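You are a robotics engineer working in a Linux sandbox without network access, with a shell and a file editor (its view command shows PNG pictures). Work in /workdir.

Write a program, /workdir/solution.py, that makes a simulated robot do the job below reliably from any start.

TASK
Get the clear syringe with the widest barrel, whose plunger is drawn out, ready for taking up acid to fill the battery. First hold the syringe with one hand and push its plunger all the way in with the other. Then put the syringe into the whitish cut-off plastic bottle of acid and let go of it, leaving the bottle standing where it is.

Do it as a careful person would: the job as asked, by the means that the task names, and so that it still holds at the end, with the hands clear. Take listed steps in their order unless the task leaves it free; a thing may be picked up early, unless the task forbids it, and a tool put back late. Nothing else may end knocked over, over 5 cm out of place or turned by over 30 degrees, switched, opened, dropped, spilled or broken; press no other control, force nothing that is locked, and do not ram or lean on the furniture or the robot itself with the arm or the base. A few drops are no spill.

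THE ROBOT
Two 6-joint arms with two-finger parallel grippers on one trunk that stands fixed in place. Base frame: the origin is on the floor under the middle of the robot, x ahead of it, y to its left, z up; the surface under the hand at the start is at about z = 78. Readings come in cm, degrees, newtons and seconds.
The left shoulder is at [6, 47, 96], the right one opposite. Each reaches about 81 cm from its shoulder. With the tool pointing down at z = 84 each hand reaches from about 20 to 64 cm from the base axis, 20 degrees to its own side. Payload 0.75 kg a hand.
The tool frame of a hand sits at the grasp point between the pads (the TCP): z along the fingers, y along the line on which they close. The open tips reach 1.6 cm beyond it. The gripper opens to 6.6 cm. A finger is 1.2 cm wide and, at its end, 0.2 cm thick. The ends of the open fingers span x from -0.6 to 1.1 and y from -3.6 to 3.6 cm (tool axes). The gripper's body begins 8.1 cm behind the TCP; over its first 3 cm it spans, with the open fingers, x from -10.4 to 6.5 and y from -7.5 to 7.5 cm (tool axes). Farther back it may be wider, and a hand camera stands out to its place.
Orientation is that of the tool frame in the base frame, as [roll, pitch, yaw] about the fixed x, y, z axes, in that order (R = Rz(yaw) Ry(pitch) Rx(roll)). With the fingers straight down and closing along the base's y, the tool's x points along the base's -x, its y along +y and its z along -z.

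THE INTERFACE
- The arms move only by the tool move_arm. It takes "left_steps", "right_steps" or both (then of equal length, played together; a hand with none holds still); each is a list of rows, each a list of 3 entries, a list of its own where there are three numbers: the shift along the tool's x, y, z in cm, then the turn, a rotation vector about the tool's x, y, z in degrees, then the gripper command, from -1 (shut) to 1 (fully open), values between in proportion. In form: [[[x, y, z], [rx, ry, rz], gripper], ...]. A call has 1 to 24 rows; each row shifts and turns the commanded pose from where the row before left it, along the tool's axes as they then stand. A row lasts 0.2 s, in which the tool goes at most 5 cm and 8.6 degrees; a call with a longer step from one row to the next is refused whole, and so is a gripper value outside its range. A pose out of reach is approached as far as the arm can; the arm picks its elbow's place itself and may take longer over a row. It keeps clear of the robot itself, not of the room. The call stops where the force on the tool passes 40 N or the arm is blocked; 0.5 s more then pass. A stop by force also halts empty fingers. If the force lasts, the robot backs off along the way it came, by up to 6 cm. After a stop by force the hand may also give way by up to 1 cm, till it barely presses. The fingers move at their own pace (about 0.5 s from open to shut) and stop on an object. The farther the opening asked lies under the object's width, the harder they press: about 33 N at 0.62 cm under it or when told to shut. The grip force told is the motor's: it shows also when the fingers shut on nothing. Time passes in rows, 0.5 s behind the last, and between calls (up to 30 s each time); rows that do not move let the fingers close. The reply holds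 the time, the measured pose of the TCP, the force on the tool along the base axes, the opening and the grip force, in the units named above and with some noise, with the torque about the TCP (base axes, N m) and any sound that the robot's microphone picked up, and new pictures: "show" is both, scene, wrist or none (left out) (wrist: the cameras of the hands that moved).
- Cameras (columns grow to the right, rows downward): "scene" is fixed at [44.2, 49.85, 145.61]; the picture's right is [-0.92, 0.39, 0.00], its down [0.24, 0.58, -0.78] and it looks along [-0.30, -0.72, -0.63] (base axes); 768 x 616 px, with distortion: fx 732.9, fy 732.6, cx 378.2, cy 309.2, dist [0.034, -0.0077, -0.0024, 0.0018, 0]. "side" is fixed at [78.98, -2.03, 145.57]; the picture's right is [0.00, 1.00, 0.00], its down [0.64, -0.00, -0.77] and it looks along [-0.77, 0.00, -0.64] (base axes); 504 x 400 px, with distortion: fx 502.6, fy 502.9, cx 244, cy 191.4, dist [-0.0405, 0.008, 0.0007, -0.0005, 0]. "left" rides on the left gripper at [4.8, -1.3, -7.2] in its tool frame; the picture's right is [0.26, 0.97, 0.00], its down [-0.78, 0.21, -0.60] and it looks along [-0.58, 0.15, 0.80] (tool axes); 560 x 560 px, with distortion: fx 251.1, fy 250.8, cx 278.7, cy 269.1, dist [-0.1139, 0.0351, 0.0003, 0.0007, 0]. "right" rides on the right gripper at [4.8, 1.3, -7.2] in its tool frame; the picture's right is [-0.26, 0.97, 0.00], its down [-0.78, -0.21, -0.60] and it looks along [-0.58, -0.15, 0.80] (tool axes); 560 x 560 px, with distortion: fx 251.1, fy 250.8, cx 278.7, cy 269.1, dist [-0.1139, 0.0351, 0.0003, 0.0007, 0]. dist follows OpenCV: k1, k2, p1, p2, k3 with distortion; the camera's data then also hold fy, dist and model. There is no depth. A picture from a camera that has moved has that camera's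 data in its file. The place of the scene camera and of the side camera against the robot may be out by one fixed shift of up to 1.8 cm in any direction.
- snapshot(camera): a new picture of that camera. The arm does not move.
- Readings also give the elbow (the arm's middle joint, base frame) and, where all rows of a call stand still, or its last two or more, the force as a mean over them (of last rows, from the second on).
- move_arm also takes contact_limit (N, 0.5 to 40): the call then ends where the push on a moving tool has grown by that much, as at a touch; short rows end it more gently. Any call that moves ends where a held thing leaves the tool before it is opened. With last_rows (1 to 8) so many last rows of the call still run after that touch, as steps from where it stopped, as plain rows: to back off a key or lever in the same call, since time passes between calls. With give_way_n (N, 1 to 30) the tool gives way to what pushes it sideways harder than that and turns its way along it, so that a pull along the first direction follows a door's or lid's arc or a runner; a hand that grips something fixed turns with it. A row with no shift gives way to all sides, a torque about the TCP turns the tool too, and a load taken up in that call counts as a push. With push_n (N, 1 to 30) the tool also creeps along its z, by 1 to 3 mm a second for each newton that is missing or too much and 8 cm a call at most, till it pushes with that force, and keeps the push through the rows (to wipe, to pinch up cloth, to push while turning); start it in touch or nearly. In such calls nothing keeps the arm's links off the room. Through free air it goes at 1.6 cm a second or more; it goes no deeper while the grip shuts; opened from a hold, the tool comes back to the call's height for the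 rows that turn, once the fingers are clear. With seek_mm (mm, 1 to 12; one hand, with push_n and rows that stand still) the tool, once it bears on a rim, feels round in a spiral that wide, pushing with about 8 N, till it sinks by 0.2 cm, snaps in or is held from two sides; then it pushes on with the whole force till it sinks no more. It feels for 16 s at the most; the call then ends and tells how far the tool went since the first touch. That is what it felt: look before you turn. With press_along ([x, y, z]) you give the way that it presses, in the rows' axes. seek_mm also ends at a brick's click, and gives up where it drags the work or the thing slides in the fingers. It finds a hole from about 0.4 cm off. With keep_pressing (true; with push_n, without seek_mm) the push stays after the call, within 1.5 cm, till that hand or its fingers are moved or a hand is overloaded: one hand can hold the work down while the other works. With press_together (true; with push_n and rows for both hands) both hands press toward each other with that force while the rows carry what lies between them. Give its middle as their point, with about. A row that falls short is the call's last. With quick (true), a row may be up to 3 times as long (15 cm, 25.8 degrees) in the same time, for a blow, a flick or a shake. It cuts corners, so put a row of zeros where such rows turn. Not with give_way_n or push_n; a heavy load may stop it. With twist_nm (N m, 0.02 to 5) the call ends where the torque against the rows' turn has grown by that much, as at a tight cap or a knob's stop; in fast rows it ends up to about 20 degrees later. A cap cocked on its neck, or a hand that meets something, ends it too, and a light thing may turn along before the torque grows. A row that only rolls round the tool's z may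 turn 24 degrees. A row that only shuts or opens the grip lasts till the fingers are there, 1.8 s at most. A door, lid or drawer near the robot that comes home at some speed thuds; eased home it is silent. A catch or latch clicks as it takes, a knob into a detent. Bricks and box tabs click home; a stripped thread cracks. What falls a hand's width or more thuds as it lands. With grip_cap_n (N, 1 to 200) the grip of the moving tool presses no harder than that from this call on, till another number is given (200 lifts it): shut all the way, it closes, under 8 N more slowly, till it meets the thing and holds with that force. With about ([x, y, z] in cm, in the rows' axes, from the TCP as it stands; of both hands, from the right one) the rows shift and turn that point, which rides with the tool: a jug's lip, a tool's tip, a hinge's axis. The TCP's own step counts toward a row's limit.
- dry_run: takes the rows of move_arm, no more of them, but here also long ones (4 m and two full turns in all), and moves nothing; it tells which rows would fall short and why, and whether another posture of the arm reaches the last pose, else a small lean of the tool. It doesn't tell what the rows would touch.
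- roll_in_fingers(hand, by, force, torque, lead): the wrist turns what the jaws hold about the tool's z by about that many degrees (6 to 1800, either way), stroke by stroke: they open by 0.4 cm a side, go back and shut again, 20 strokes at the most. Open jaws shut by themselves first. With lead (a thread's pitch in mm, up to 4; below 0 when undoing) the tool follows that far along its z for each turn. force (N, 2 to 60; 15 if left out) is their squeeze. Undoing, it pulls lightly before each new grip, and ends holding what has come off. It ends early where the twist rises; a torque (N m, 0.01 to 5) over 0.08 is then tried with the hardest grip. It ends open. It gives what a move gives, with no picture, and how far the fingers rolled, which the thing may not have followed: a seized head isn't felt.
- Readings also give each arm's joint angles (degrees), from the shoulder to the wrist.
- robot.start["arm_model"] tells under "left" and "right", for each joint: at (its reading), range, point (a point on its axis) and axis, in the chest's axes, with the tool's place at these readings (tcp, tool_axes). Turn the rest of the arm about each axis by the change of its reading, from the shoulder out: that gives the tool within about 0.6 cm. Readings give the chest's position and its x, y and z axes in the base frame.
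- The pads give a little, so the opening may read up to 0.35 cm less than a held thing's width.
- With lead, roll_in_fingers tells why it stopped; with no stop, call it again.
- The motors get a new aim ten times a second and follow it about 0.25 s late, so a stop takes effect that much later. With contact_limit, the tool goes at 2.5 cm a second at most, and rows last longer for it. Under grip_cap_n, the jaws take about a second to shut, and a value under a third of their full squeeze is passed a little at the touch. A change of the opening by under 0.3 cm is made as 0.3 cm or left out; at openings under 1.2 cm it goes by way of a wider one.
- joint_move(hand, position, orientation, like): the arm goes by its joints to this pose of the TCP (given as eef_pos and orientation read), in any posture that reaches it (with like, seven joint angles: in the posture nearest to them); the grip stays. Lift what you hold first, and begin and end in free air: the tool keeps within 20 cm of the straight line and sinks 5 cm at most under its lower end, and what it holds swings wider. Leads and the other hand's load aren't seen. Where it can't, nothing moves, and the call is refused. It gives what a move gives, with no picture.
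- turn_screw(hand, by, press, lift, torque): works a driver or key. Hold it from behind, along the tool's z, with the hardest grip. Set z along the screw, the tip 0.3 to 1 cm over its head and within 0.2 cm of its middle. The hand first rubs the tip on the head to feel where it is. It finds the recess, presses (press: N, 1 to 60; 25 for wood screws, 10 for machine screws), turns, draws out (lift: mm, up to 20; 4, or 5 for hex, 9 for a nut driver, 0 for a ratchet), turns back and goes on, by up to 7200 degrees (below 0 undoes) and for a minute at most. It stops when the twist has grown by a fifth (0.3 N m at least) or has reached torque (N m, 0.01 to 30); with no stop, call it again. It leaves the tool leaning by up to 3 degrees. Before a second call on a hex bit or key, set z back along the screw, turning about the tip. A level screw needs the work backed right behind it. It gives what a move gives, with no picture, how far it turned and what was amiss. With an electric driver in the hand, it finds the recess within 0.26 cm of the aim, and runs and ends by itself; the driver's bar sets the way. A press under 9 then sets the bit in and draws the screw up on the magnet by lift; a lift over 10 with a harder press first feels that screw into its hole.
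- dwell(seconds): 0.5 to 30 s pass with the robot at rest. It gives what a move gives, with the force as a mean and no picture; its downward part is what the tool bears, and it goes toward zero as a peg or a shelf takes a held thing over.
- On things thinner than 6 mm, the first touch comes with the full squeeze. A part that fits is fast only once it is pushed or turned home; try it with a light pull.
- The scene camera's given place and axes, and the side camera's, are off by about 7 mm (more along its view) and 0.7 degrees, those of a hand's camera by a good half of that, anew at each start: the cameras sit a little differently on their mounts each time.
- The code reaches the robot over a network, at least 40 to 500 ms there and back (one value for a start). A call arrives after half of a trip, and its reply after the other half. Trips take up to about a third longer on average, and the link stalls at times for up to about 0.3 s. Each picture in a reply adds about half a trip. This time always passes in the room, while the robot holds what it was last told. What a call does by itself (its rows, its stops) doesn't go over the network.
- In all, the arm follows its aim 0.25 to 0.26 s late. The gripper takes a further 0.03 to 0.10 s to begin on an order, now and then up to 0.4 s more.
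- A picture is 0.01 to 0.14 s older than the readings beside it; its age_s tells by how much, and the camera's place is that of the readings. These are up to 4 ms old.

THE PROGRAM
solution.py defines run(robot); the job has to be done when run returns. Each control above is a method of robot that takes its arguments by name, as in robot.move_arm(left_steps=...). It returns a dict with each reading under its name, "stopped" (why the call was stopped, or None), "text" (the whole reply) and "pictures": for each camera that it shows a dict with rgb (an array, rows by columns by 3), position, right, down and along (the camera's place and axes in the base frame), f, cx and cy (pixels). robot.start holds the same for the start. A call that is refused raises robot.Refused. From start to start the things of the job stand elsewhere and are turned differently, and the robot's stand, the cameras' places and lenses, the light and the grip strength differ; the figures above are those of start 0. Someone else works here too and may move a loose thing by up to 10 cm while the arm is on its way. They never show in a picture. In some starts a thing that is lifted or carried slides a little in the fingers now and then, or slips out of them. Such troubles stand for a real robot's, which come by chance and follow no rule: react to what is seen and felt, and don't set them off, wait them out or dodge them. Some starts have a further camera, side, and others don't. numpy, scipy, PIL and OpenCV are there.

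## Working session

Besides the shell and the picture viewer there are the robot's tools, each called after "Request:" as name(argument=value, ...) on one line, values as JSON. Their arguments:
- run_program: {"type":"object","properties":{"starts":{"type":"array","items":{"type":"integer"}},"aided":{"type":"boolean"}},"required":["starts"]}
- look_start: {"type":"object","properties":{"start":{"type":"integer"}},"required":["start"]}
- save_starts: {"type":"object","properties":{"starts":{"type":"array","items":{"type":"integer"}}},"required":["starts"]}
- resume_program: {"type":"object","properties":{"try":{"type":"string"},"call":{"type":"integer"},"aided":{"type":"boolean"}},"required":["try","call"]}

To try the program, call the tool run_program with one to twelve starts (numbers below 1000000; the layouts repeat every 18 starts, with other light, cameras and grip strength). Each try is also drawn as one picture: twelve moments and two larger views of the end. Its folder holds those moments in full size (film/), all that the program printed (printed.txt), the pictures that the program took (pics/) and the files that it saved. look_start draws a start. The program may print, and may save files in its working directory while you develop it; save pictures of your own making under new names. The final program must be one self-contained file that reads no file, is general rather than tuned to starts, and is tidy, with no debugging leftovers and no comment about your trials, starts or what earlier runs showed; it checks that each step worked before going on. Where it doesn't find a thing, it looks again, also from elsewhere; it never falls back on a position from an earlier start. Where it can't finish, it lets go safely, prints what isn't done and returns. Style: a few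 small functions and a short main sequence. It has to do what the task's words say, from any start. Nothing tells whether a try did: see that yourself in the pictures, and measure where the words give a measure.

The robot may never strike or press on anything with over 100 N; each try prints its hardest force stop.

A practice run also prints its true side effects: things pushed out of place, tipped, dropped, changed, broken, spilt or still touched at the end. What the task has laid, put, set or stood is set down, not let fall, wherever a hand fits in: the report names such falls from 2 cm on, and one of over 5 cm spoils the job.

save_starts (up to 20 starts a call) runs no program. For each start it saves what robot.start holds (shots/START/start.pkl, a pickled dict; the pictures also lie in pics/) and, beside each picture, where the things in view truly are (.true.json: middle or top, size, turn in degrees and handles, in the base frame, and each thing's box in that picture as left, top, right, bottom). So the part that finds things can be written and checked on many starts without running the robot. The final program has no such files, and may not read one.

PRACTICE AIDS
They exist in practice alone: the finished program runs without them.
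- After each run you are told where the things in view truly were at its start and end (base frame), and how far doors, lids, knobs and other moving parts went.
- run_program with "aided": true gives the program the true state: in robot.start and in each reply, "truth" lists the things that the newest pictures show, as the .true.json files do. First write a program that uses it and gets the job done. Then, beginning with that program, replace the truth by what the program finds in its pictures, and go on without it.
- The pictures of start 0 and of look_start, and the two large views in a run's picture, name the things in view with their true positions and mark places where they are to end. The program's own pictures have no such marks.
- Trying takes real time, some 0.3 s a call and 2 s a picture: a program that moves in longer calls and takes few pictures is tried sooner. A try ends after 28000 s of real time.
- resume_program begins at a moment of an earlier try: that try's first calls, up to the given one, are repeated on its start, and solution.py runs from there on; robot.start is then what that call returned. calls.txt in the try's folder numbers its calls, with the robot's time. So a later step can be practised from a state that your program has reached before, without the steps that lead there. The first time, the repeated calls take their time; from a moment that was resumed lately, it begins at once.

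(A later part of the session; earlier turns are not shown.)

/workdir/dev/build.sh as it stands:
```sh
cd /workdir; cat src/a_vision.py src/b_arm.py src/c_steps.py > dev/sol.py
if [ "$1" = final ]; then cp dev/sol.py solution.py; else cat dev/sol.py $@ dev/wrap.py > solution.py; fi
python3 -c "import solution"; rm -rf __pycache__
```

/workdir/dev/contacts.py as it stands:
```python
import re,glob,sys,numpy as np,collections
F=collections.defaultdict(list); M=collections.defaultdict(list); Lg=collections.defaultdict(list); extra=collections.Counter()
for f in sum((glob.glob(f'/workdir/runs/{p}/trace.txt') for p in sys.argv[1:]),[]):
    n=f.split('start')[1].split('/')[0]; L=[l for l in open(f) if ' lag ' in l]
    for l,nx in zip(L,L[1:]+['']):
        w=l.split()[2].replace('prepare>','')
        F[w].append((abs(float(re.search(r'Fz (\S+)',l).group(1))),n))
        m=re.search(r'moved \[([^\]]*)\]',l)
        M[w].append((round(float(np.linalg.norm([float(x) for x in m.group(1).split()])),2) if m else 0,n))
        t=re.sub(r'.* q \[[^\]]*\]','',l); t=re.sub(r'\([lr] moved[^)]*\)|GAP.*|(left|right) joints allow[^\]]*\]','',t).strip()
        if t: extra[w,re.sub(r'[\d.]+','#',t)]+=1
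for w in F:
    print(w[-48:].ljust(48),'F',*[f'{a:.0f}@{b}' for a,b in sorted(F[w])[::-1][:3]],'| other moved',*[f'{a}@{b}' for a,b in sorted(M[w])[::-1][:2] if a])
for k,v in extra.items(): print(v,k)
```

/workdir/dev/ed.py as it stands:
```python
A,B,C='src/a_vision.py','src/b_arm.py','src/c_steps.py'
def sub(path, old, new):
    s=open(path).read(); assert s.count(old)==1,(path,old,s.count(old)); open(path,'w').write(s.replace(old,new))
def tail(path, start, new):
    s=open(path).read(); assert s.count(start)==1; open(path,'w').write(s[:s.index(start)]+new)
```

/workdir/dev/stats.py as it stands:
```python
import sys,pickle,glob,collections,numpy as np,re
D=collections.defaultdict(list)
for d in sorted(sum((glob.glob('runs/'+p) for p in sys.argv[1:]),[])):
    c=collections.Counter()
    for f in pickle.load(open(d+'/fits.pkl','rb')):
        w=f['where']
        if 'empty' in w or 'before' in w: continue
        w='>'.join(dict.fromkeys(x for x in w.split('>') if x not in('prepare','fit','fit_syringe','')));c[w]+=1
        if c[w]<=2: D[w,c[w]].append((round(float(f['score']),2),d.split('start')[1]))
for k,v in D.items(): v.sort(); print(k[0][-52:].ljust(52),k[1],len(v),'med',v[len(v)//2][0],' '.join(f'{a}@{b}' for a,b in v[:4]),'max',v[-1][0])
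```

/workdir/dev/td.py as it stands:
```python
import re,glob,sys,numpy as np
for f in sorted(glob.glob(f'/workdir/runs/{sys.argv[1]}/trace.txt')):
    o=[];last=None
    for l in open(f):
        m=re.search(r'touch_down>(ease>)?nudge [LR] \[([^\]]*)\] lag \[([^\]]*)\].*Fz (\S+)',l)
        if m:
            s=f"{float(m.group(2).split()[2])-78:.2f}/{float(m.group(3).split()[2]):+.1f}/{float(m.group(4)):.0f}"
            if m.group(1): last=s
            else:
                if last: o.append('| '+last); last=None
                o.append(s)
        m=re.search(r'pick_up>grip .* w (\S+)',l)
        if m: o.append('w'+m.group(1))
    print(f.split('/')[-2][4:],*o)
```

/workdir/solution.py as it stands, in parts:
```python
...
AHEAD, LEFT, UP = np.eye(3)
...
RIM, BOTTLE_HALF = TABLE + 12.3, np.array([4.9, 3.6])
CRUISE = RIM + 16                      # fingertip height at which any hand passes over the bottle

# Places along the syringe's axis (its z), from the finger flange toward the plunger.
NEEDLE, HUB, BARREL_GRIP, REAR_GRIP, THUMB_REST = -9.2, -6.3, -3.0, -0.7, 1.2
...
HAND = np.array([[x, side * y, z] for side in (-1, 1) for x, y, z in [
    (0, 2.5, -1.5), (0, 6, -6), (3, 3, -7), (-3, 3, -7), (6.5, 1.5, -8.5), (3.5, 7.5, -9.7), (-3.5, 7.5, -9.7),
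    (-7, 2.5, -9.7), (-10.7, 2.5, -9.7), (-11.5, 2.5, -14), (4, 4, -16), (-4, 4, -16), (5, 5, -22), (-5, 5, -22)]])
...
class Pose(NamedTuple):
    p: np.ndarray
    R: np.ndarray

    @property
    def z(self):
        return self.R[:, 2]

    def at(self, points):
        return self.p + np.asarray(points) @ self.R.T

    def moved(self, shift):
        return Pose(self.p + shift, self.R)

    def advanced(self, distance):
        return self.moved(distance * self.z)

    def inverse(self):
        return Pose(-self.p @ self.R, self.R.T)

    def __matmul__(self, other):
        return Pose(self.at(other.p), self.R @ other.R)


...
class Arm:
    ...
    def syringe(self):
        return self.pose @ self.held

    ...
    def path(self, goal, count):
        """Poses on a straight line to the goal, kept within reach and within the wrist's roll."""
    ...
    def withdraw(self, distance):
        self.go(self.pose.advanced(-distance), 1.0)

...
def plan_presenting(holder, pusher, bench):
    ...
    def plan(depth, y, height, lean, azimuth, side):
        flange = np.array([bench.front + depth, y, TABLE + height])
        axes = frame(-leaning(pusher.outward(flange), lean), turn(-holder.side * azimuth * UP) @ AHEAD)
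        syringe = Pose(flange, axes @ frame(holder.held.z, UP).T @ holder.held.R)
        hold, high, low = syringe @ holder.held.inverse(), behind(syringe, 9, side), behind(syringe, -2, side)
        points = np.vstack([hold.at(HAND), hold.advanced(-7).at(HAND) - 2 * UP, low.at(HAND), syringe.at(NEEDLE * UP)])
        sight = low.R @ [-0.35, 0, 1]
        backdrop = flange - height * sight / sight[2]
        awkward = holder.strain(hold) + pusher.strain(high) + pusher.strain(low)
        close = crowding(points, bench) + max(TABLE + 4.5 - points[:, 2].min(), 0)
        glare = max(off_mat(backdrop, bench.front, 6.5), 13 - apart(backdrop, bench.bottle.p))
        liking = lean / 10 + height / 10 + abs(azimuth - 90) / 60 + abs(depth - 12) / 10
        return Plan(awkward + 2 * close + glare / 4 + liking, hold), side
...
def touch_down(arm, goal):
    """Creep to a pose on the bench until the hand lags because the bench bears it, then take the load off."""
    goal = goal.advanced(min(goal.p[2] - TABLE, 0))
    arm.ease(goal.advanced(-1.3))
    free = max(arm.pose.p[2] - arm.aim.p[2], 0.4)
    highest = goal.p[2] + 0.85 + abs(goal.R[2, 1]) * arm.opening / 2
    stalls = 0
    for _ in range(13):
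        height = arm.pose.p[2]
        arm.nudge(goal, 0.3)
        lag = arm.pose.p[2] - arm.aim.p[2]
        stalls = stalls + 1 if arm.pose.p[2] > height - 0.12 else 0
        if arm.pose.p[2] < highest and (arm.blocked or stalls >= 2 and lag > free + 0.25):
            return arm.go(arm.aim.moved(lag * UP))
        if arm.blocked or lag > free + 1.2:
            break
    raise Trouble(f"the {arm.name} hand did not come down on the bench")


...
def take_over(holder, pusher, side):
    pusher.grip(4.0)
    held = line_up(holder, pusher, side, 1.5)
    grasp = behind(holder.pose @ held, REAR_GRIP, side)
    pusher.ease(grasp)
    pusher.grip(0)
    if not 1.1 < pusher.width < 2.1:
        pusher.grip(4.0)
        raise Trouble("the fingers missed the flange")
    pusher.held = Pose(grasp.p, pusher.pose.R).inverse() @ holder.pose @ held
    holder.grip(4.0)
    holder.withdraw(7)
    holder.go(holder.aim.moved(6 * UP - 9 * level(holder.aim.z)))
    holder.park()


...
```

Request:
run_program(starts=[6,8,62,200,201,202,203,204,205,206,207,208], aided=true)

```text
start 6: the program ran to its end; ended at 179 s after 124 calls; force stops 0; side effects: none; picture: runs/025_start6/film.png
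truly, at the start (base frame, cm): wide syringe middle [24.5, -8.0, 78.7], turned -101.0 degrees; wide syringe plunger middle [25.8, -1.4, 78.9], slid to 3.5 (shut 0.0, open 4.2); cut-off plastic bottle middle [35.5, -17.2, 84.3], turned -78.0 degrees; blue and yellow business card middle [51.9, 5.1, 78.0], turned 0.0 degrees; white business card middle [51.8, 10.7, 78.0], turned 0.0 degrees; tarnished steel ruler middle [56.8, -20.0, 78.1], turned -91.0 degrees; voltmeter clip middle [57.2, -37.0, 78.5], turned 5.0 degrees; voltmeter clip jaw middle [57.1, -38.0, 78.5], turned to -0.0 degrees (shut 0.0, open 27.0)
truly, at the end (base frame, cm): wide syringe middle [35.4, -17.9, 85.4], turned -96.0 degrees; wide syringe plunger middle [35.7, -15.2, 87.3], slid to -0.0 (shut 0.0, open 4.2); cut-off plastic bottle middle [35.5, -17.2, 84.3], turned -78.0 degrees; black meter lead middle [50.1, -52.2, 78.3]; red probe lead middle [50.3, -58.0, 78.2]; voltmeter clip jaw middle [57.1, -38.0, 78.5], turned to -0.0 degrees (shut 0.0, open 27.0); voltmeter clip middle [57.2, -37.0, 78.5], turned 5.0 degrees; red test probe middle [58.9, -42.3, 78.8], turned -8.0 degrees; voltmeter dial middle [60.2, -51.0, 81.5], turned to 0.0 degrees (shut 0.0, open 55.0)
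truly, parts that move: wide syringe plunger slides from 0 (shut) to 42 (open) mm: 35 at the start, -0 to 35 on the way, -0 at the end; voltmeter clip jaw turns from 0 (shut) to 27 (open) degrees: -0 at the start, -0 to -0 on the way, -0 at the end; voltmeter dial turns from 0 (shut) to 55 (open) degrees: 0 at the start, 0 to 0 on the way, 0 at the end; tweezers arm turns from 0 (shut) to 5 (open) degrees: -0 at the start, -0 to -0 on the way, -0 at the end
Done: the plunger is in and the syringe is in the bottle.

start 8: the program ran to its end; ended at 204 s after 120 calls; force stops 0; side effects: none; picture: runs/025_start8/film.png
truly, at the start (base frame, cm): wide syringe middle [27.6, 23.0, 78.7], turned 156.0 degrees; wide syringe plunger middle [33.8, 20.2, 78.9], slid to 3.5 (shut 0.0, open 4.2); cut-off plastic bottle middle [40.6, 10.5, 84.3], turned -90.0 degrees; black meter lead middle [50.1, -47.2, 78.3]; red probe lead middle [50.3, -53.0, 78.2]
truly, at the end (base frame, cm): wide syringe middle [41.1, 11.1, 85.3], turned 76.0 degrees; wide syringe plunger middle [40.5, 8.5, 87.3], slid to -0.0 (shut 0.0, open 4.2); cut-off plastic bottle middle [40.6, 10.5, 84.3], turned -90.0 degrees; black meter lead middle [50.1, -47.2, 78.3]; red probe lead middle [50.3, -53.0, 78.2]; voltmeter dial middle [60.2, -46.0, 81.5], turned to 0.0 degrees (shut 0.0, open 55.0); red test probe middle [58.9, -37.3, 78.8], turned -8.0 degrees; voltmeter clip jaw middle [57.1, -33.0, 78.5], turned to -0.0 degrees (shut 0.0, open 27.0); voltmeter clip middle [57.2, -32.0, 78.5], turned 5.0 degrees
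truly, parts that move: wide syringe plunger slides from 0 (shut) to 42 (open) mm: 35 at the start, -0 to 35 on the way, -0 at the end; voltmeter dial turns from 0 (shut) to 55 (open) degrees: 0 at the start, 0 to 0 on the way, 0 at the end; voltmeter clip jaw turns from 0 (shut) to 27 (open) degrees: -0 at the start, -0 to -0 on the way, -0 at the end; tweezers arm turns from 0 (shut) to 5 (open) degrees: -0 at the start, -0 to -0 on the way, -0 at the end
Done: the plunger is in and the syringe is in the bottle.

start 62: the program ran to its end; ended at 158 s after 120 calls; force stops 0; side effects: none; picture: runs/025_start62/film.png
truly, at the start (base frame, cm): wide syringe middle [27.6, 23.0, 78.7], turned 156.0 degrees; wide syringe plunger middle [33.8, 20.2, 78.9], slid to 3.5 (shut 0.0, open 4.2); cut-off plastic bottle middle [40.6, 10.5, 84.3], turned -90.0 degrees; black meter lead middle [50.1, -47.2, 78.3]; red probe lead middle [50.3, -53.0, 78.2]
truly, at the end (base frame, cm): wide syringe middle [41.0, 11.1, 85.3], turned 74.0 degrees; wide syringe plunger middle [40.3, 8.6, 87.3], slid to -0.0 (shut 0.0, open 4.2); cut-off plastic bottle middle [40.6, 10.5, 84.3], turned -90.0 degrees; black meter lead middle [50.1, -47.2, 78.3]; red probe lead middle [50.3, -53.0, 78.2]; voltmeter dial middle [60.2, -46.0, 81.5], turned to 0.0 degrees (shut 0.0, open 55.0); red test probe middle [58.9, -37.3, 78.8], turned -8.0 degrees; voltmeter clip jaw middle [57.1, -33.0, 78.5], turned to -0.0 degrees (shut 0.0, open 27.0); voltmeter clip middle [57.2, -32.0, 78.5], turned 5.0 degrees
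truly, parts that move: wide syringe plunger slides from 0 (shut) to 42 (open) mm: 35 at the start, -0 to 35 on the way, -0 at the end; voltmeter dial turns from 0 (shut) to 55 (open) degrees: 0 at the start, 0 to 0 on the way, 0 at the end; voltmeter clip jaw turns from 0 (shut) to 27 (open) degrees: -0 at the start, -0 to -0 on the way, -0 at the end
Done: the plunger is in and the syringe is in the bottle.

start 200: the program ran to its end; ended at 160 s after 118 calls; force stops 0; side effects: none; picture: runs/025_start200/film.png
truly, at the start (base frame, cm): wide syringe middle [35.9, -4.4, 78.7], turned -82.0 degrees; wide syringe plunger middle [34.9, 2.3, 78.9], slid to 3.5 (shut 0.0, open 4.2); cut-off plastic bottle middle [28.1, -39.8, 84.3], turned 130.0 degrees; blue and yellow business card middle [51.8, 10.2, 78.0], turned 1.0 degrees; white business card middle [51.8, 15.8, 78.0], turned 1.0 degrees
truly, at the end (base frame, cm): wide syringe middle [27.5, -39.5, 85.3], turned 149.0 degrees; wide syringe plunger middle [29.7, -40.9, 87.2], slid to -0.0 (shut 0.0, open 4.2); cut-off plastic bottle middle [28.1, -39.8, 84.3], turned 130.0 degrees; black meter lead middle [50.1, -47.2, 78.3]; red probe lead middle [50.3, -53.0, 78.2]; voltmeter dial middle [60.2, -46.0, 81.5], turned to 0.0 degrees (shut 0.0, open 55.0); red test probe middle [58.9, -37.3, 78.8], turned -8.0 degrees; voltmeter clip jaw middle [57.1, -33.0, 78.5], turned to -0.0 degrees (shut 0.0, open 27.0); voltmeter clip middle [57.2, -32.0, 78.5], turned 5.0 degrees
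truly, parts that move: wide syringe plunger slides from 0 (shut) to 42 (open) mm: 35 at the start, -0 to 35 on the way, -0 at the end; voltmeter clip jaw turns from 0 (shut) to 27 (open) degrees: -0 at the start, -0 to -0 on the way, -0 at the end; voltmeter dial turns from 0 (shut) to 55 (open) degrees: 0 at the start, 0 to 0 on the way, 0 at the end; tweezers arm turns from 0 (shut) to 5 (open) degrees: -0 at the start, -0 to -0 on the way, -0 at the end; fan switch turns from -12 (shut) to 12 (open) degrees: -12 at the start, -12 to -12 on the way, -12 at the end
Done: the plunger is in and the syringe is in the bottle.

start 201: the program ran to its end; ended at 152 s after 120 calls; force stops 0; side effects: none; picture: runs/025_start201/film.png
truly, at the start (base frame, cm): wide syringe middle [42.6, 14.5, 78.7], turned 73.0 degrees; wide syringe plunger middle [40.7, 8.0, 78.9], slid to 3.5 (shut 0.0, open 4.2); cut-off plastic bottle middle [53.2, -9.8, 84.3], turned 178.0 degrees
truly, at the end (base frame, cm): wide syringe middle [53.7, -9.4, 85.1], turned 33.0 degrees; wide syringe plunger middle [51.7, -10.7, 87.3], slid to -0.0 (shut 0.0, open 4.2); cut-off plastic bottle middle [53.2, -9.8, 84.3], turned 178.0 degrees
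truly, parts that move: wide syringe plunger slides from 0 (shut) to 42 (open) mm: 35 at the start, -0 to 35 on the way, -0 at the end; voltmeter clip jaw turns from 0 (shut) to 27 (open) degrees: -0 at the start, -0 to -0 on the way, -0 at the end; voltmeter dial turns from 0 (shut) to 55 (open) degrees: 0 at the start, 0 to 0 on the way, 0 at the end; fan switch turns from -12 (shut) to 12 (open) degrees: -12 at the start, -12 to -12 on the way, -12 at the end
Done: the plunger is in and the syringe is in the bottle.

start 202: the program ran to its end; ended at 158 s after 120 calls; force stops 0; side effects: none; picture: runs/025_start202/film.png
truly, at the start (base frame, cm): wide syringe middle [43.2, 4.9, 78.7], turned 112.0 degrees; wide syringe plunger middle [45.8, -1.4, 78.9], slid to 3.5 (shut 0.0, open 4.2); cut-off plastic bottle middle [29.8, -12.1, 84.3], turned 44.0 degrees; blue and yellow business card middle [56.9, 15.1, 78.0], turned 0.0 degrees; white business card middle [56.8, 20.7, 78.0], turned 0.0 degrees; voltmeter clip middle [62.2, -27.0, 78.5], turned 5.0 degrees
truly, at the end (base frame, cm): wide syringe middle [29.4, -12.7, 85.4], turned -121.0 degrees; wide syringe plunger middle [30.8, -10.4, 87.3], slid to -0.0 (shut 0.0, open 4.2); cut-off plastic bottle middle [29.8, -12.1, 84.3], turned 44.0 degrees; black meter lead middle [55.1, -42.2, 78.3]; red probe lead middle [55.3, -48.0, 78.2]
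truly, parts that move: wide syringe plunger slides from 0 (shut) to 42 (open) mm: 35 at the start, -0 to 35 on the way, -0 at the end; voltmeter clip jaw turns from 0 (shut) to 27 (open) degrees: -0 at the start, -0 to -0 on the way, -0 at the end; voltmeter dial turns from 0 (shut) to 55 (open) degrees: 0 at the start, 0 to 0 on the way, 0 at the end; tweezers arm turns from 0 (shut) to 5 (open) degrees: -0 at the start, -0 to -0 on the way, -0 at the end
Done: the plunger is in and the syringe is in the bottle.

start 203: the program ran to its end; ended at 202 s after 120 calls; force stops 0; side effects: none; picture: runs/025_start203/film.png
truly, at the start (base frame, cm): wide syringe middle [45.8, 4.4, 78.7], turned 12.0 degrees; wide syringe plunger middle [39.2, 3.1, 78.9], slid to 3.5 (shut 0.0, open 4.2); cut-off plastic bottle middle [34.0, -25.3, 84.3], turned 8.0 degrees; blue and yellow business card middle [56.8, 10.2, 78.0], turned 1.0 degrees; white business card middle [56.8, 15.8, 78.0], turned 1.0 degrees
truly, at the end (base frame, cm): wide syringe middle [33.5, -25.8, 85.3], turned -157.0 degrees; wide syringe plunger middle [35.9, -24.8, 87.3], slid to -0.0 (shut 0.0, open 4.2); cut-off plastic bottle middle [34.0, -25.3, 84.3], turned 8.0 degrees; black meter lead middle [55.1, -47.2, 78.3]; red probe lead middle [55.3, -53.0, 78.2]
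truly, parts that move: wide syringe plunger slides from 0 (shut) to 42 (open) mm: 35 at the start, -0 to 35 on the way, -0 at the end; voltmeter clip jaw turns from 0 (shut) to 27 (open) degrees: -0 at the start, -0 to -0 on the way, -0 at the end; tweezers arm turns from 0 (shut) to 5 (open) degrees: -0 at the start, -0 to -0 on the way, -0 at the end; voltmeter dial turns from 0 (shut) to 55 (open) degrees: 0 at the start, 0 to 0 on the way, 0 at the end
Done: the plunger is in and the syringe is in the bottle.

start 204: the program ran to its end; ended at 225 s after 121 calls; force stops 0; side effects: none; picture: runs/025_start204/film.png
truly, at the start (base frame, cm): wide syringe middle [24.5, -8.0, 78.7], turned -101.0 degrees; wide syringe plunger middle [25.8, -1.4, 78.9], slid to 3.5 (shut 0.0, open 4.2); cut-off plastic bottle middle [35.5, -17.2, 84.3], turned -78.0 degrees; blue and yellow business card middle [51.8, 5.2, 78.0], turned 1.0 degrees; white business card middle [51.8, 10.8, 78.0], turned 1.0 degrees; tarnished steel ruler middle [56.8, -20.0, 78.1], turned -91.0 degrees
truly, at the end (base frame, cm): wide syringe middle [35.2, -17.9, 85.3], turned -93.0 degrees; wide syringe plunger middle [35.4, -15.3, 87.3], slid to -0.0 (shut 0.0, open 4.2); cut-off plastic bottle middle [35.5, -17.2, 84.3], turned -78.0 degrees; black meter lead middle [50.1, -52.2, 78.3]; red probe lead middle [50.3, -58.0, 78.2]; voltmeter clip jaw middle [57.1, -38.0, 78.5], turned to -0.0 degrees (shut 0.0, open 27.0); voltmeter clip middle [57.2, -37.0, 78.5], turned 5.0 degrees; red test probe middle [58.9, -42.3, 78.8], turned -8.0 degrees; voltmeter dial middle [60.2, -51.0, 81.5], turned to 0.0 degrees (shut 0.0, open 55.0)
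truly, parts that move: wide syringe plunger slides from 0 (shut) to 42 (open) mm: 35 at the start, -0 to 35 on the way, -0 at the end; voltmeter clip jaw turns from 0 (shut) to 27 (open) degrees: -0 at the start, -0 to -0 on the way, -0 at the end; voltmeter dial turns from 0 (shut) to 55 (open) degrees: 0 at the start, 0 to 0 on the way, 0 at the end; tweezers arm turns from 0 (shut) to 5 (open) degrees: -0 at the start, -0 to -0 on the way, -0 at the end
Done: the plunger is in and the syringe is in the bottle.

start 205: the program ran to its end; ended at 161 s after 120 calls; force stops 0; side effects: none; picture: runs/025_start205/film.png
truly, at the start (base frame, cm): wide syringe middle [41.2, 3.3, 78.7], turned -82.0 degrees; wide syringe plunger middle [40.3, 10.0, 78.9], slid to 3.5 (shut 0.0, open 4.2); cut-off plastic bottle middle [42.9, -19.7, 84.3], turned -85.0 degrees; blue and yellow business card middle [56.9, 15.1, 78.0], turned 0.0 degrees; white business card middle [56.8, 20.7, 78.0], turned 0.0 degrees
truly, at the end (base frame, cm): wide syringe middle [43.0, -20.4, 85.3], turned -85.0 degrees; wide syringe plunger middle [42.7, -17.7, 87.3], slid to -0.0 (shut 0.0, open 4.2); cut-off plastic bottle middle [42.9, -19.7, 84.3], turned -85.0 degrees; black meter lead middle [55.1, -42.2, 78.3]; red probe lead middle [55.3, -48.0, 78.2]
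truly, parts that move: wide syringe plunger slides from 0 (shut) to 42 (open) mm: 35 at the start, -0 to 35 on the way, -0 at the end; tweezers arm turns from 0 (shut) to 5 (open) degrees: -0 at the start, -0 to -0 on the way, -0 at the end; voltmeter clip jaw turns from 0 (shut) to 27 (open) degrees: -0 at the start, -0 to -0 on the way, -0 at the end; voltmeter dial turns from 0 (shut) to 55 (open) degrees: 0 at the start, 0 to 0 on the way, 0 at the end
Done: the plunger is in and the syringe is in the bottle.

start 206: the program ran to its end; ended at 183 s after 120 calls; force stops 0; side effects: none; picture: runs/025_start206/film.png
truly, at the start (base frame, cm): wide syringe middle [27.6, 23.0, 78.7], turned 156.0 degrees; wide syringe plunger middle [33.8, 20.2, 78.9], slid to 3.5 (shut 0.0, open 4.2); cut-off plastic bottle middle [40.6, 10.5, 84.3], turned -90.0 degrees; black meter lead middle [50.1, -47.2, 78.3]; red probe lead middle [50.3, -53.0, 78.2]
truly, at the end (base frame, cm): wide syringe middle [41.0, 11.1, 85.3], turned 74.0 degrees; wide syringe plunger middle [40.3, 8.6, 87.2], slid to -0.0 (shut 0.0, open 4.2); cut-off plastic bottle middle [40.6, 10.5, 84.3], turned -90.0 degrees; black meter lead middle [50.1, -47.2, 78.3]; red probe lead middle [50.3, -53.0, 78.2]; voltmeter dial middle [60.2, -46.0, 81.5], turned to 0.0 degrees (shut 0.0, open 55.0); red test probe middle [58.9, -37.3, 78.8], turned -8.0 degrees; voltmeter clip jaw middle [57.1, -33.0, 78.5], turned to -0.0 degrees (shut 0.0, open 27.0); voltmeter clip middle [57.2, -32.0, 78.5], turned 5.0 degrees
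truly, parts that move: wide syringe plunger slides from 0 (shut) to 42 (open) mm: 35 at the start, -0 to 35 on the way, -0 at the end; voltmeter dial turns from 0 (shut) to 55 (open) degrees: 0 at the start, 0 to 0 on the way, 0 at the end; voltmeter clip jaw turns from 0 (shut) to 27 (open) degrees: -0 at the start, -0 to -0 on the way, -0 at the end; tweezers arm turns from 0 (shut) to 5 (open) degrees: -0 at the start, -0 to -0 on the way, -0 at the end
Done: the plunger is in and the syringe is in the bottle.

start 207: the program ran to its end; ended at 191 s after 123 calls; force stops 0; side effects: none; picture: runs/025_start207/film.png
truly, at the start (base frame, cm): wide syringe middle [37.0, 2.7, 78.7], turned -130.0 degrees; wide syringe plunger middle [41.4, 8.0, 78.9], slid to 3.5 (shut 0.0, open 4.2); cut-off plastic bottle middle [39.3, -16.5, 84.3], turned 104.0 degrees; white business card middle [51.8, 15.7, 78.0], turned 0.0 degrees; blue and yellow business card middle [51.9, 10.1, 78.0], turned 0.0 degrees; tarnished steel ruler middle [56.8, -15.0, 78.1], turned -91.0 degrees; open motorcycle battery middle [66.1, 19.7, 82.4], turned -91.0 degrees
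truly, at the end (base frame, cm): wide syringe middle [38.9, -16.0, 85.4], turned 123.0 degrees; wide syringe plunger middle [40.3, -18.2, 87.3], slid to -0.0 (shut 0.0, open 4.2); cut-off plastic bottle middle [39.3, -16.5, 84.3], turned 104.0 degrees; black meter lead middle [50.1, -47.2, 78.3]; red probe lead middle [50.3, -53.0, 78.2]; voltmeter dial middle [60.2, -46.0, 81.5], turned to 0.0 degrees (shut 0.0, open 55.0); red test probe middle [58.9, -37.3, 78.8], turned -8.0 degrees; voltmeter clip jaw middle [57.1, -33.0, 78.5], turned to -0.0 degrees (shut 0.0, open 27.0); voltmeter clip middle [57.2, -32.0, 78.5], turned 5.0 degrees
truly, parts that move: wide syringe plunger slides from 0 (shut) to 42 (open) mm: 35 at the start, -0 to 35 on the way, -0 at the end; voltmeter clip jaw turns from 0 (shut) to 27 (open) degrees: -0 at the start, -0 to -0 on the way, -0 at the end; voltmeter dial turns from 0 (shut) to 55 (open) degrees: 0 at the start, 0 to 0 on the way, 0 at the end; tweezers arm turns from 0 (shut) to 5 (open) degrees: -0 at the start, -0 to -0 on the way, -0 at the end
Done: the plunger is in and the syringe is in the bottle.

start 208: the program ran to its end; ended at 188 s after 124 calls; force stops 0; side effects: none; picture: runs/025_start208/film.png
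truly, at the start (base frame, cm): wide syringe middle [46.4, 0.0, 78.7], turned 136.0 degrees; wide syringe plunger middle [51.2, -4.7, 78.9], slid to 3.5 (shut 0.0, open 4.2); cut-off plastic bottle middle [46.1, -29.3, 84.3], turned -70.0 degrees; blue and yellow business card middle [56.9, 15.1, 78.0], turned 0.0 degrees; white business card middle [56.8, 20.7, 78.0], turned 0.0 degrees; voltmeter clip middle [62.2, -27.0, 78.5], turned 5.0 degrees; voltmeter clip jaw middle [62.1, -28.0, 78.5], turned to -0.0 degrees (shut 0.0, open 27.0)
truly, at the end (base frame, cm): wide syringe middle [45.6, -28.9, 85.4], turned 126.0 degrees; wide syringe plunger middle [47.1, -31.0, 87.3], slid to -0.0 (shut 0.0, open 4.2); cut-off plastic bottle middle [46.1, -29.3, 84.3], turned -70.0 degrees; black meter lead middle [55.1, -42.2, 78.3]; red probe lead middle [55.3, -48.0, 78.2]
truly, parts that move: wide syringe plunger slides from 0 (shut) to 42 (open) mm: 35 at the start, -0 to 35 on the way, -0 at the end; voltmeter clip jaw turns from 0 (shut) to 27 (open) degrees: -0 at the start, -0 to -0 on the way, -0 at the end; voltmeter dial turns from 0 (shut) to 55 (open) degrees: 0 at the start, 0 to 0 on the way, 0 at the end; tweezers arm turns from 0 (shut) to 5 (open) degrees: -0 at the start, -0 to -0 on the way, -0 at the end; fan switch turns from -12 (shut) to 12 (open) degrees: -12 at the start, -12 to -12 on the way, -12 at the end
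Done: the plunger is in and the syringe is in the bottle.
```

```bash
cd /workdir && python3 dev/td.py '025*' | cut -c1-170; python3 dev/contacts.py '025*' | cut -c1-150; python3 dev/stats.py '025*' '024_start?' | cut -c1-150
```

```text
start200 | 1.26/+0.5/4 0.87/+0.4/4 0.74/+0.6/4 0.38/+0.5/5 0.37/+0.8/8 0.37/+1.1/11 w1.2
start201 | 1.35/+0.7/6 1.11/+0.7/6 0.81/+0.7/6 0.51/+0.7/4 0.17/+0.7/6 0.06/+0.9/7 0.05/+1.2/12 w1.18
start202 | 1.20/+0.5/4 1.11/+0.7/5 0.57/+0.5/3 0.41/+0.6/3 0.05/+0.6/4 0.03/+0.8/8 0.02/+1.1/12 w1.19
start203 | 1.34/+0.6/4 0.96/+0.5/4 0.82/+0.7/6 0.49/+0.6/4 0.24/+0.7/6 0.24/+1.0/9 0.27/+1.3/13 w1.21
start204 | 1.07/+0.5/3 0.83/+0.5/4 0.69/+0.7/4 0.46/+0.8/5 0.26/+0.9/4 0.26/+1.2/8 0.26/+1.5/12 w1.21
start205 | 1.38/+0.6/5 1.08/+0.6/5 0.66/+0.5/3 0.29/+0.4/3 -0.07/+0.3/8 -0.06/+0.6/9 -0.08/+0.9/15 w1.18
start206 | 1.40/+0.5/6 0.98/+0.3/4 0.69/+0.4/6 0.42/+0.4/5 0.14/+0.4/6 0.02/+0.6/11 0.00/+0.9/20 w1.18
start207 | 1.40/+0.6/5 1.13/+0.6/6 0.68/+0.5/5 0.37/+0.5/5 0.19/+0.6/6 0.08/+0.8/7 0.07/+1.1/10 w1.18
start208 | 1.12/+0.4/4 1.00/+0.5/3 0.67/+0.5/4 0.45/+0.5/3 0.25/+0.6/3 0.24/+0.9/6 0.20/+1.2/10 w1.21
start6 | 1.26/+0.4/4 1.04/+0.5/3 1.00/+0.7/4 0.66/+0.7/5 0.50/+0.8/5 0.28/+0.9/8 0.28/+1.2/10 0.27/+1.5/12 w1.21
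start62 | 1.47/+0.3/6 1.14/+0.3/6 0.81/+0.3/7 0.52/+0.3/7 0.25/+0.3/6 0.01/+0.4/10 0.00/+0.7/19 0.00/+1.0/23 w1.17
start8 | 1.28/+0.5/6 0.98/+0.5/6 0.63/+0.5/3 0.36/+0.5/6 0.02/+0.5/6 -0.01/+0.7/21 -0.01/+1.0/30 w1.19
survey>calibrate>grip                            F 11@204 7@202 7@62 | other moved 0.17@208 0.14@203
survey>calibrate                                 F 12@8 12@62 12@8 | other moved
survey>park>travel                               F 9@204 8@6 8@205 | other moved
pick_up>hover>grip                               F 7@205 7@201 7@8 | other moved 0.16@6 0.15@200
pick_up>hover>travel                             F 14@201 10@203 9@207 | other moved
pick_up>hover>view                               F 8@8 8@206 7@62 | other moved
pick_up>hover                                    F 7@62 7@206 6@8 | other moved
pick_up>touch_down>ease>nudge                    F 7@206 7@8 7@206 | other moved
pick_up>touch_down>nudge                         F 30@8 23@62 21@8 | other moved
pick_up>touch_down                               F 7@205 3@203 2@62 | other moved
pick_up>grip                                     F 3@201 2@203 2@62 | other moved
pick_up>withdraw                                 F 10@206 10@62 10@8 | other moved
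pick_up>check_held>view                          F 11@8 10@206 9@200 | other moved
present>travel                                   F 18@204 18@202 16@202 | other moved
present>grip                                     F 8@204 7@208 7@8 | other moved 0.16@201 0.06@8
push_plunger>line_up                             F 13@204 10@203 10@205 | other moved
push_plunger>line_up>view                        F 13@204 11@203 10@205 | other moved
push_plunger>grip                                F 10@208 10@200 9@204 | other moved
push_plunger>ease>nudge                          F 9@202 9@207 8@202 | other moved
push_plunger>nudge                               F 22@6 20@6 20@208 | other moved 0.77@8 0.7@200
push_plunger>withdraw                            F 10@205 10@204 10@208 | other moved 1.56@208 1.37@201
push_plunger>view                                F 5@206 4@6 4@203 | other moved 0.1@208 0.09@201
take_over>grip                                   F 11@202 10@205 10@6 | other moved 0.14@204 0.1@208
take_over>line_up                                F 10@204 9@6 8@208 | other moved
take_over>line_up>view                           F 11@204 9@6 9@208 | other moved
take_over>ease>nudge                             F 8@208 8@207 8@204 | other moved
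take_over>withdraw                               F 10@208 10@204 9@206 | other moved
take_over                                        F 8@208 7@8 7@6 | other moved
take_over>park>travel                            F 11@62 10@62 10@206 | other moved
put_into_bottle>look_at_bottle>travel            F 16@207 13@202 12@204 | other moved 0.16@8 0.16@203
put_into_bottle>look_at_bottle>view              F 16@207 14@208 8@202 | other moved
put_into_bottle>check_held>view                  F 16@207 12@208 8@202 | other moved
put_into_bottle                                  F 12@205 10@6 10@204 | other moved
put_into_bottle>view                             F 13@205 11@201 9@8 | other moved
put_into_bottle>ease>nudge                       F 8@6 7@6 7@200 | other moved
put_into_bottle>grip                             F 7@202 6@200 6@8 | other moved
put_into_bottle>in_bottle>look_at_bottle>travel  F 13@207 13@205 13@202 | other moved
put_into_bottle>in_bottle>look_at_bottle>view    F 13@207 13@208 12@202 | other moved
free_hands>park>travel                           F 8@207 8@6 8@208 | other moved
survey>calibrate>fit_fingers                         1 17 med 0.76 0.7@206 0.73@204 0.73@207 0.74@205 max 0.8
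survey>calibrate>fit_fingers                         2 17 med 0.77 0.74@4 0.75@202 0.75@203 0.75@204 max 0.79
survey>find>search_bottle>fit_bottle                 1 17 med 0.77 0.5@62 0.68@6 0.68@6 0.7@200 max 0.81
survey>find>search_bottle>fit_bottle                 2 17 med 0.76 0.33@206 0.34@7 0.54@8 0.54@8 max 0.8
choose_hands>find>search_syringe>fit_lying           1 17 med 0.82 0.79@208 0.8@200 0.8@203 0.81@202 max 0.84
choose_hands>find>search_syringe>fit_lying           2 17 med 0.8 0.57@7 0.74@201 0.77@204 0.78@200 max 0.85
pick_up>hover>glance>search_bottle>fit_bottle        1 17 med 0.73 0.3@7 0.47@62 0.54@4 0.68@6 max 0.81
pick_up>hover>glance>search_bottle>fit_bottle        2 17 med 0.76 0.23@202 0.32@206 0.34@7 0.39@8 max 0.8
pick_up>hover>fit_lying                              1 17 med 0.83 0.67@62 0.75@208 0.82@201 0.82@203 max 0.84
pick_up>hover>search_syringe>fit_lying               1 17 med 0.83 0.66@62 0.75@208 0.82@201 0.82@203 max 0.84
pick_up>hover                                        1 17 med 0.77 0.65@204 0.67@6 0.68@6 0.68@7 max 0.83
pick_up>check_held                                   1 17 med 0.59 0.41@8 0.41@8 0.49@62 0.51@6 max 0.74
present>glance>search_bottle>fit_bottle              1 17 med 0.73 0.49@62 0.61@7 0.68@6 0.68@6 max 0.81
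present>glance>search_bottle>fit_bottle              2 17 med 0.76 0.31@206 0.34@202 0.34@7 0.45@8 max 0.81
push_plunger>line_up                                 1 17 med 0.82 0.7@204 0.71@200 0.73@6 0.74@6 max 0.83
push_plunger>line_up                                 2 17 med 0.82 0.77@208 0.79@6 0.8@4 0.8@8 max 0.85
push_plunger>plunger_gap                             1 17 med 0.0 -0.25@62 -0.05@200 -0.05@202 -0.05@204 max 0.1
take_over>line_up                                    1 17 med 0.8 0.76@6 0.76@8 0.77@62 0.79@204 max 0.83
take_over>line_up                                    2 17 med 0.77 0.71@8 0.74@62 0.75@6 0.76@200 max 0.83
put_into_bottle>look_at_bottle>fit_bottle            1 17 med 0.68 0.52@206 0.54@8 0.58@62 0.58@8 max 0.8
put_into_bottle>check_held                           1 17 med 0.72 0.61@0 0.67@7 0.68@201 0.69@204 max 0.75
put_into_bottle>fit_bottle                           1 17 med 0.68 0.53@206 0.56@8 0.57@62 0.58@8 max 0.77
put_into_bottle>fit_bottle                           2 17 med 0.61 0.52@8 0.53@206 0.57@7 0.57@8 max 0.71
put_into_bottle>in_bottle>look_at_bottle>fit_bottle  1 17 med 0.77 0.56@206 0.6@8 0.61@8 0.63@62 max 0.81
put_into_bottle>in_bottle                            1 17 med 0.74 0.68@206 0.69@8 0.71@0 0.71@204 max 0.77
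pick_up>hover>fit_lying                              2 1 med 0.82 0.82@6 max 0.82
pick_up>hover>search_syringe>fit_lying               2 1 med 0.82 0.82@6 max 0.82
pick_up>hover                                        2 1 med 0.75 0.75@6 max 0.75
```

```bash
cd /workdir && python3 - <<'E'
import sys; sys.path.insert(0,'dev')
from ed import *
sub(B,'''    @property
    def blocked(self):
        pose, force = self.pose, self.readings[self.name + "_contact_force"]
        return (self.aim.p - pose.p) @ pose.z > 2.5 or -pose.z @ force > 23
''','''    @property
    def push(self):
        return -self.pose.z @ self.readings[self.name + "_contact_force"]

    @property
    def blocked(self):
        return (self.aim.p - self.pose.p) @ self.pose.z > 2.5 or self.push > 23
''')
sub(C,'''        if arm.pose.p[2] < highest and (arm.blocked or stalls >= 2 and lag > free + 0.25):
''','''        borne = (stalls >= 1 and arm.push > 16) or (stalls >= 2 and lag > free + 0.25)
        if borne and arm.pose.p[2] < highest:
''')
sub(C,'''        points = np.vstack([hold.at(HAND), hold.advanced(-7).at(HAND) - 2 * UP, low.at(HAND), syringe.at(NEEDLE * UP)])
''','''        withdrawn = hold.advanced(-RETREAT).moved(-SAG * UP)
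        points = np.vstack([hold.at(HAND), withdrawn.at(HAND), low.at(HAND), syringe.at(NEEDLE * UP)])
''')
sub(C,"    holder.withdraw(7)\n","    holder.withdraw(RETREAT)\n")
sub(A,'''any hand passes over the bottle
''','''any hand passes over the bottle
RETREAT, SAG = 7.0, 2.0                # how far the holder draws back after letting go, and sinks in doing so
''')
E
sh dev/build.sh final; awk 'length>120' solution.py; wc -l solution.py; grep -n "open(\|pickle\|truth\|hook\|trace\|import " solution.py; python3 -m pyflakes solution.py 2>&1 | head; grep -n "#" solution.py; md5sum solution.py
```

```text
866 solution.py
7:from contextlib import suppress
8:from itertools import product
9:from typing import NamedTuple
11:import cv2
12:import numpy as np
13:from scipy.spatial.transform import Rotation
python3.13: No module named pyflakes
17:MAT_DEPTH = 27.0                       # of the black mat along the bench's front edge
19:CRUISE = RIM + 16                      # fingertip height at which any hand passes over the bottle
20:RETREAT, SAG = 7.0, 2.0                # how far the holder draws back after letting go, and sinks in doing so
22:# Places along the syringe's axis (its z), from the finger flange toward the plunger.
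26:# In the tool frame: the point between the fingertips, and one finger's edge as its camera sees it.
30:# Outermost points of the fingers, gripper body, cameras and wrist, from the fingertips.
36:CLEAR, FAIR, FAINT = 0.55, 0.42, 0.35  # how well an outline fits a picture
37:TOO_HARD = 7.0                         # cost from which a plan is not taken
47:# ---------------------------------------------------------------- geometry
150:# ---------------------------------------------------------------- seeing
334:# ---------------------------------------------------------------- moving
511:# ---------------------------------------------------------------- planning
579:# ---------------------------------------------------------------- the steps
2edd2a42521aa02acd014afb70423b88  solution.py
```

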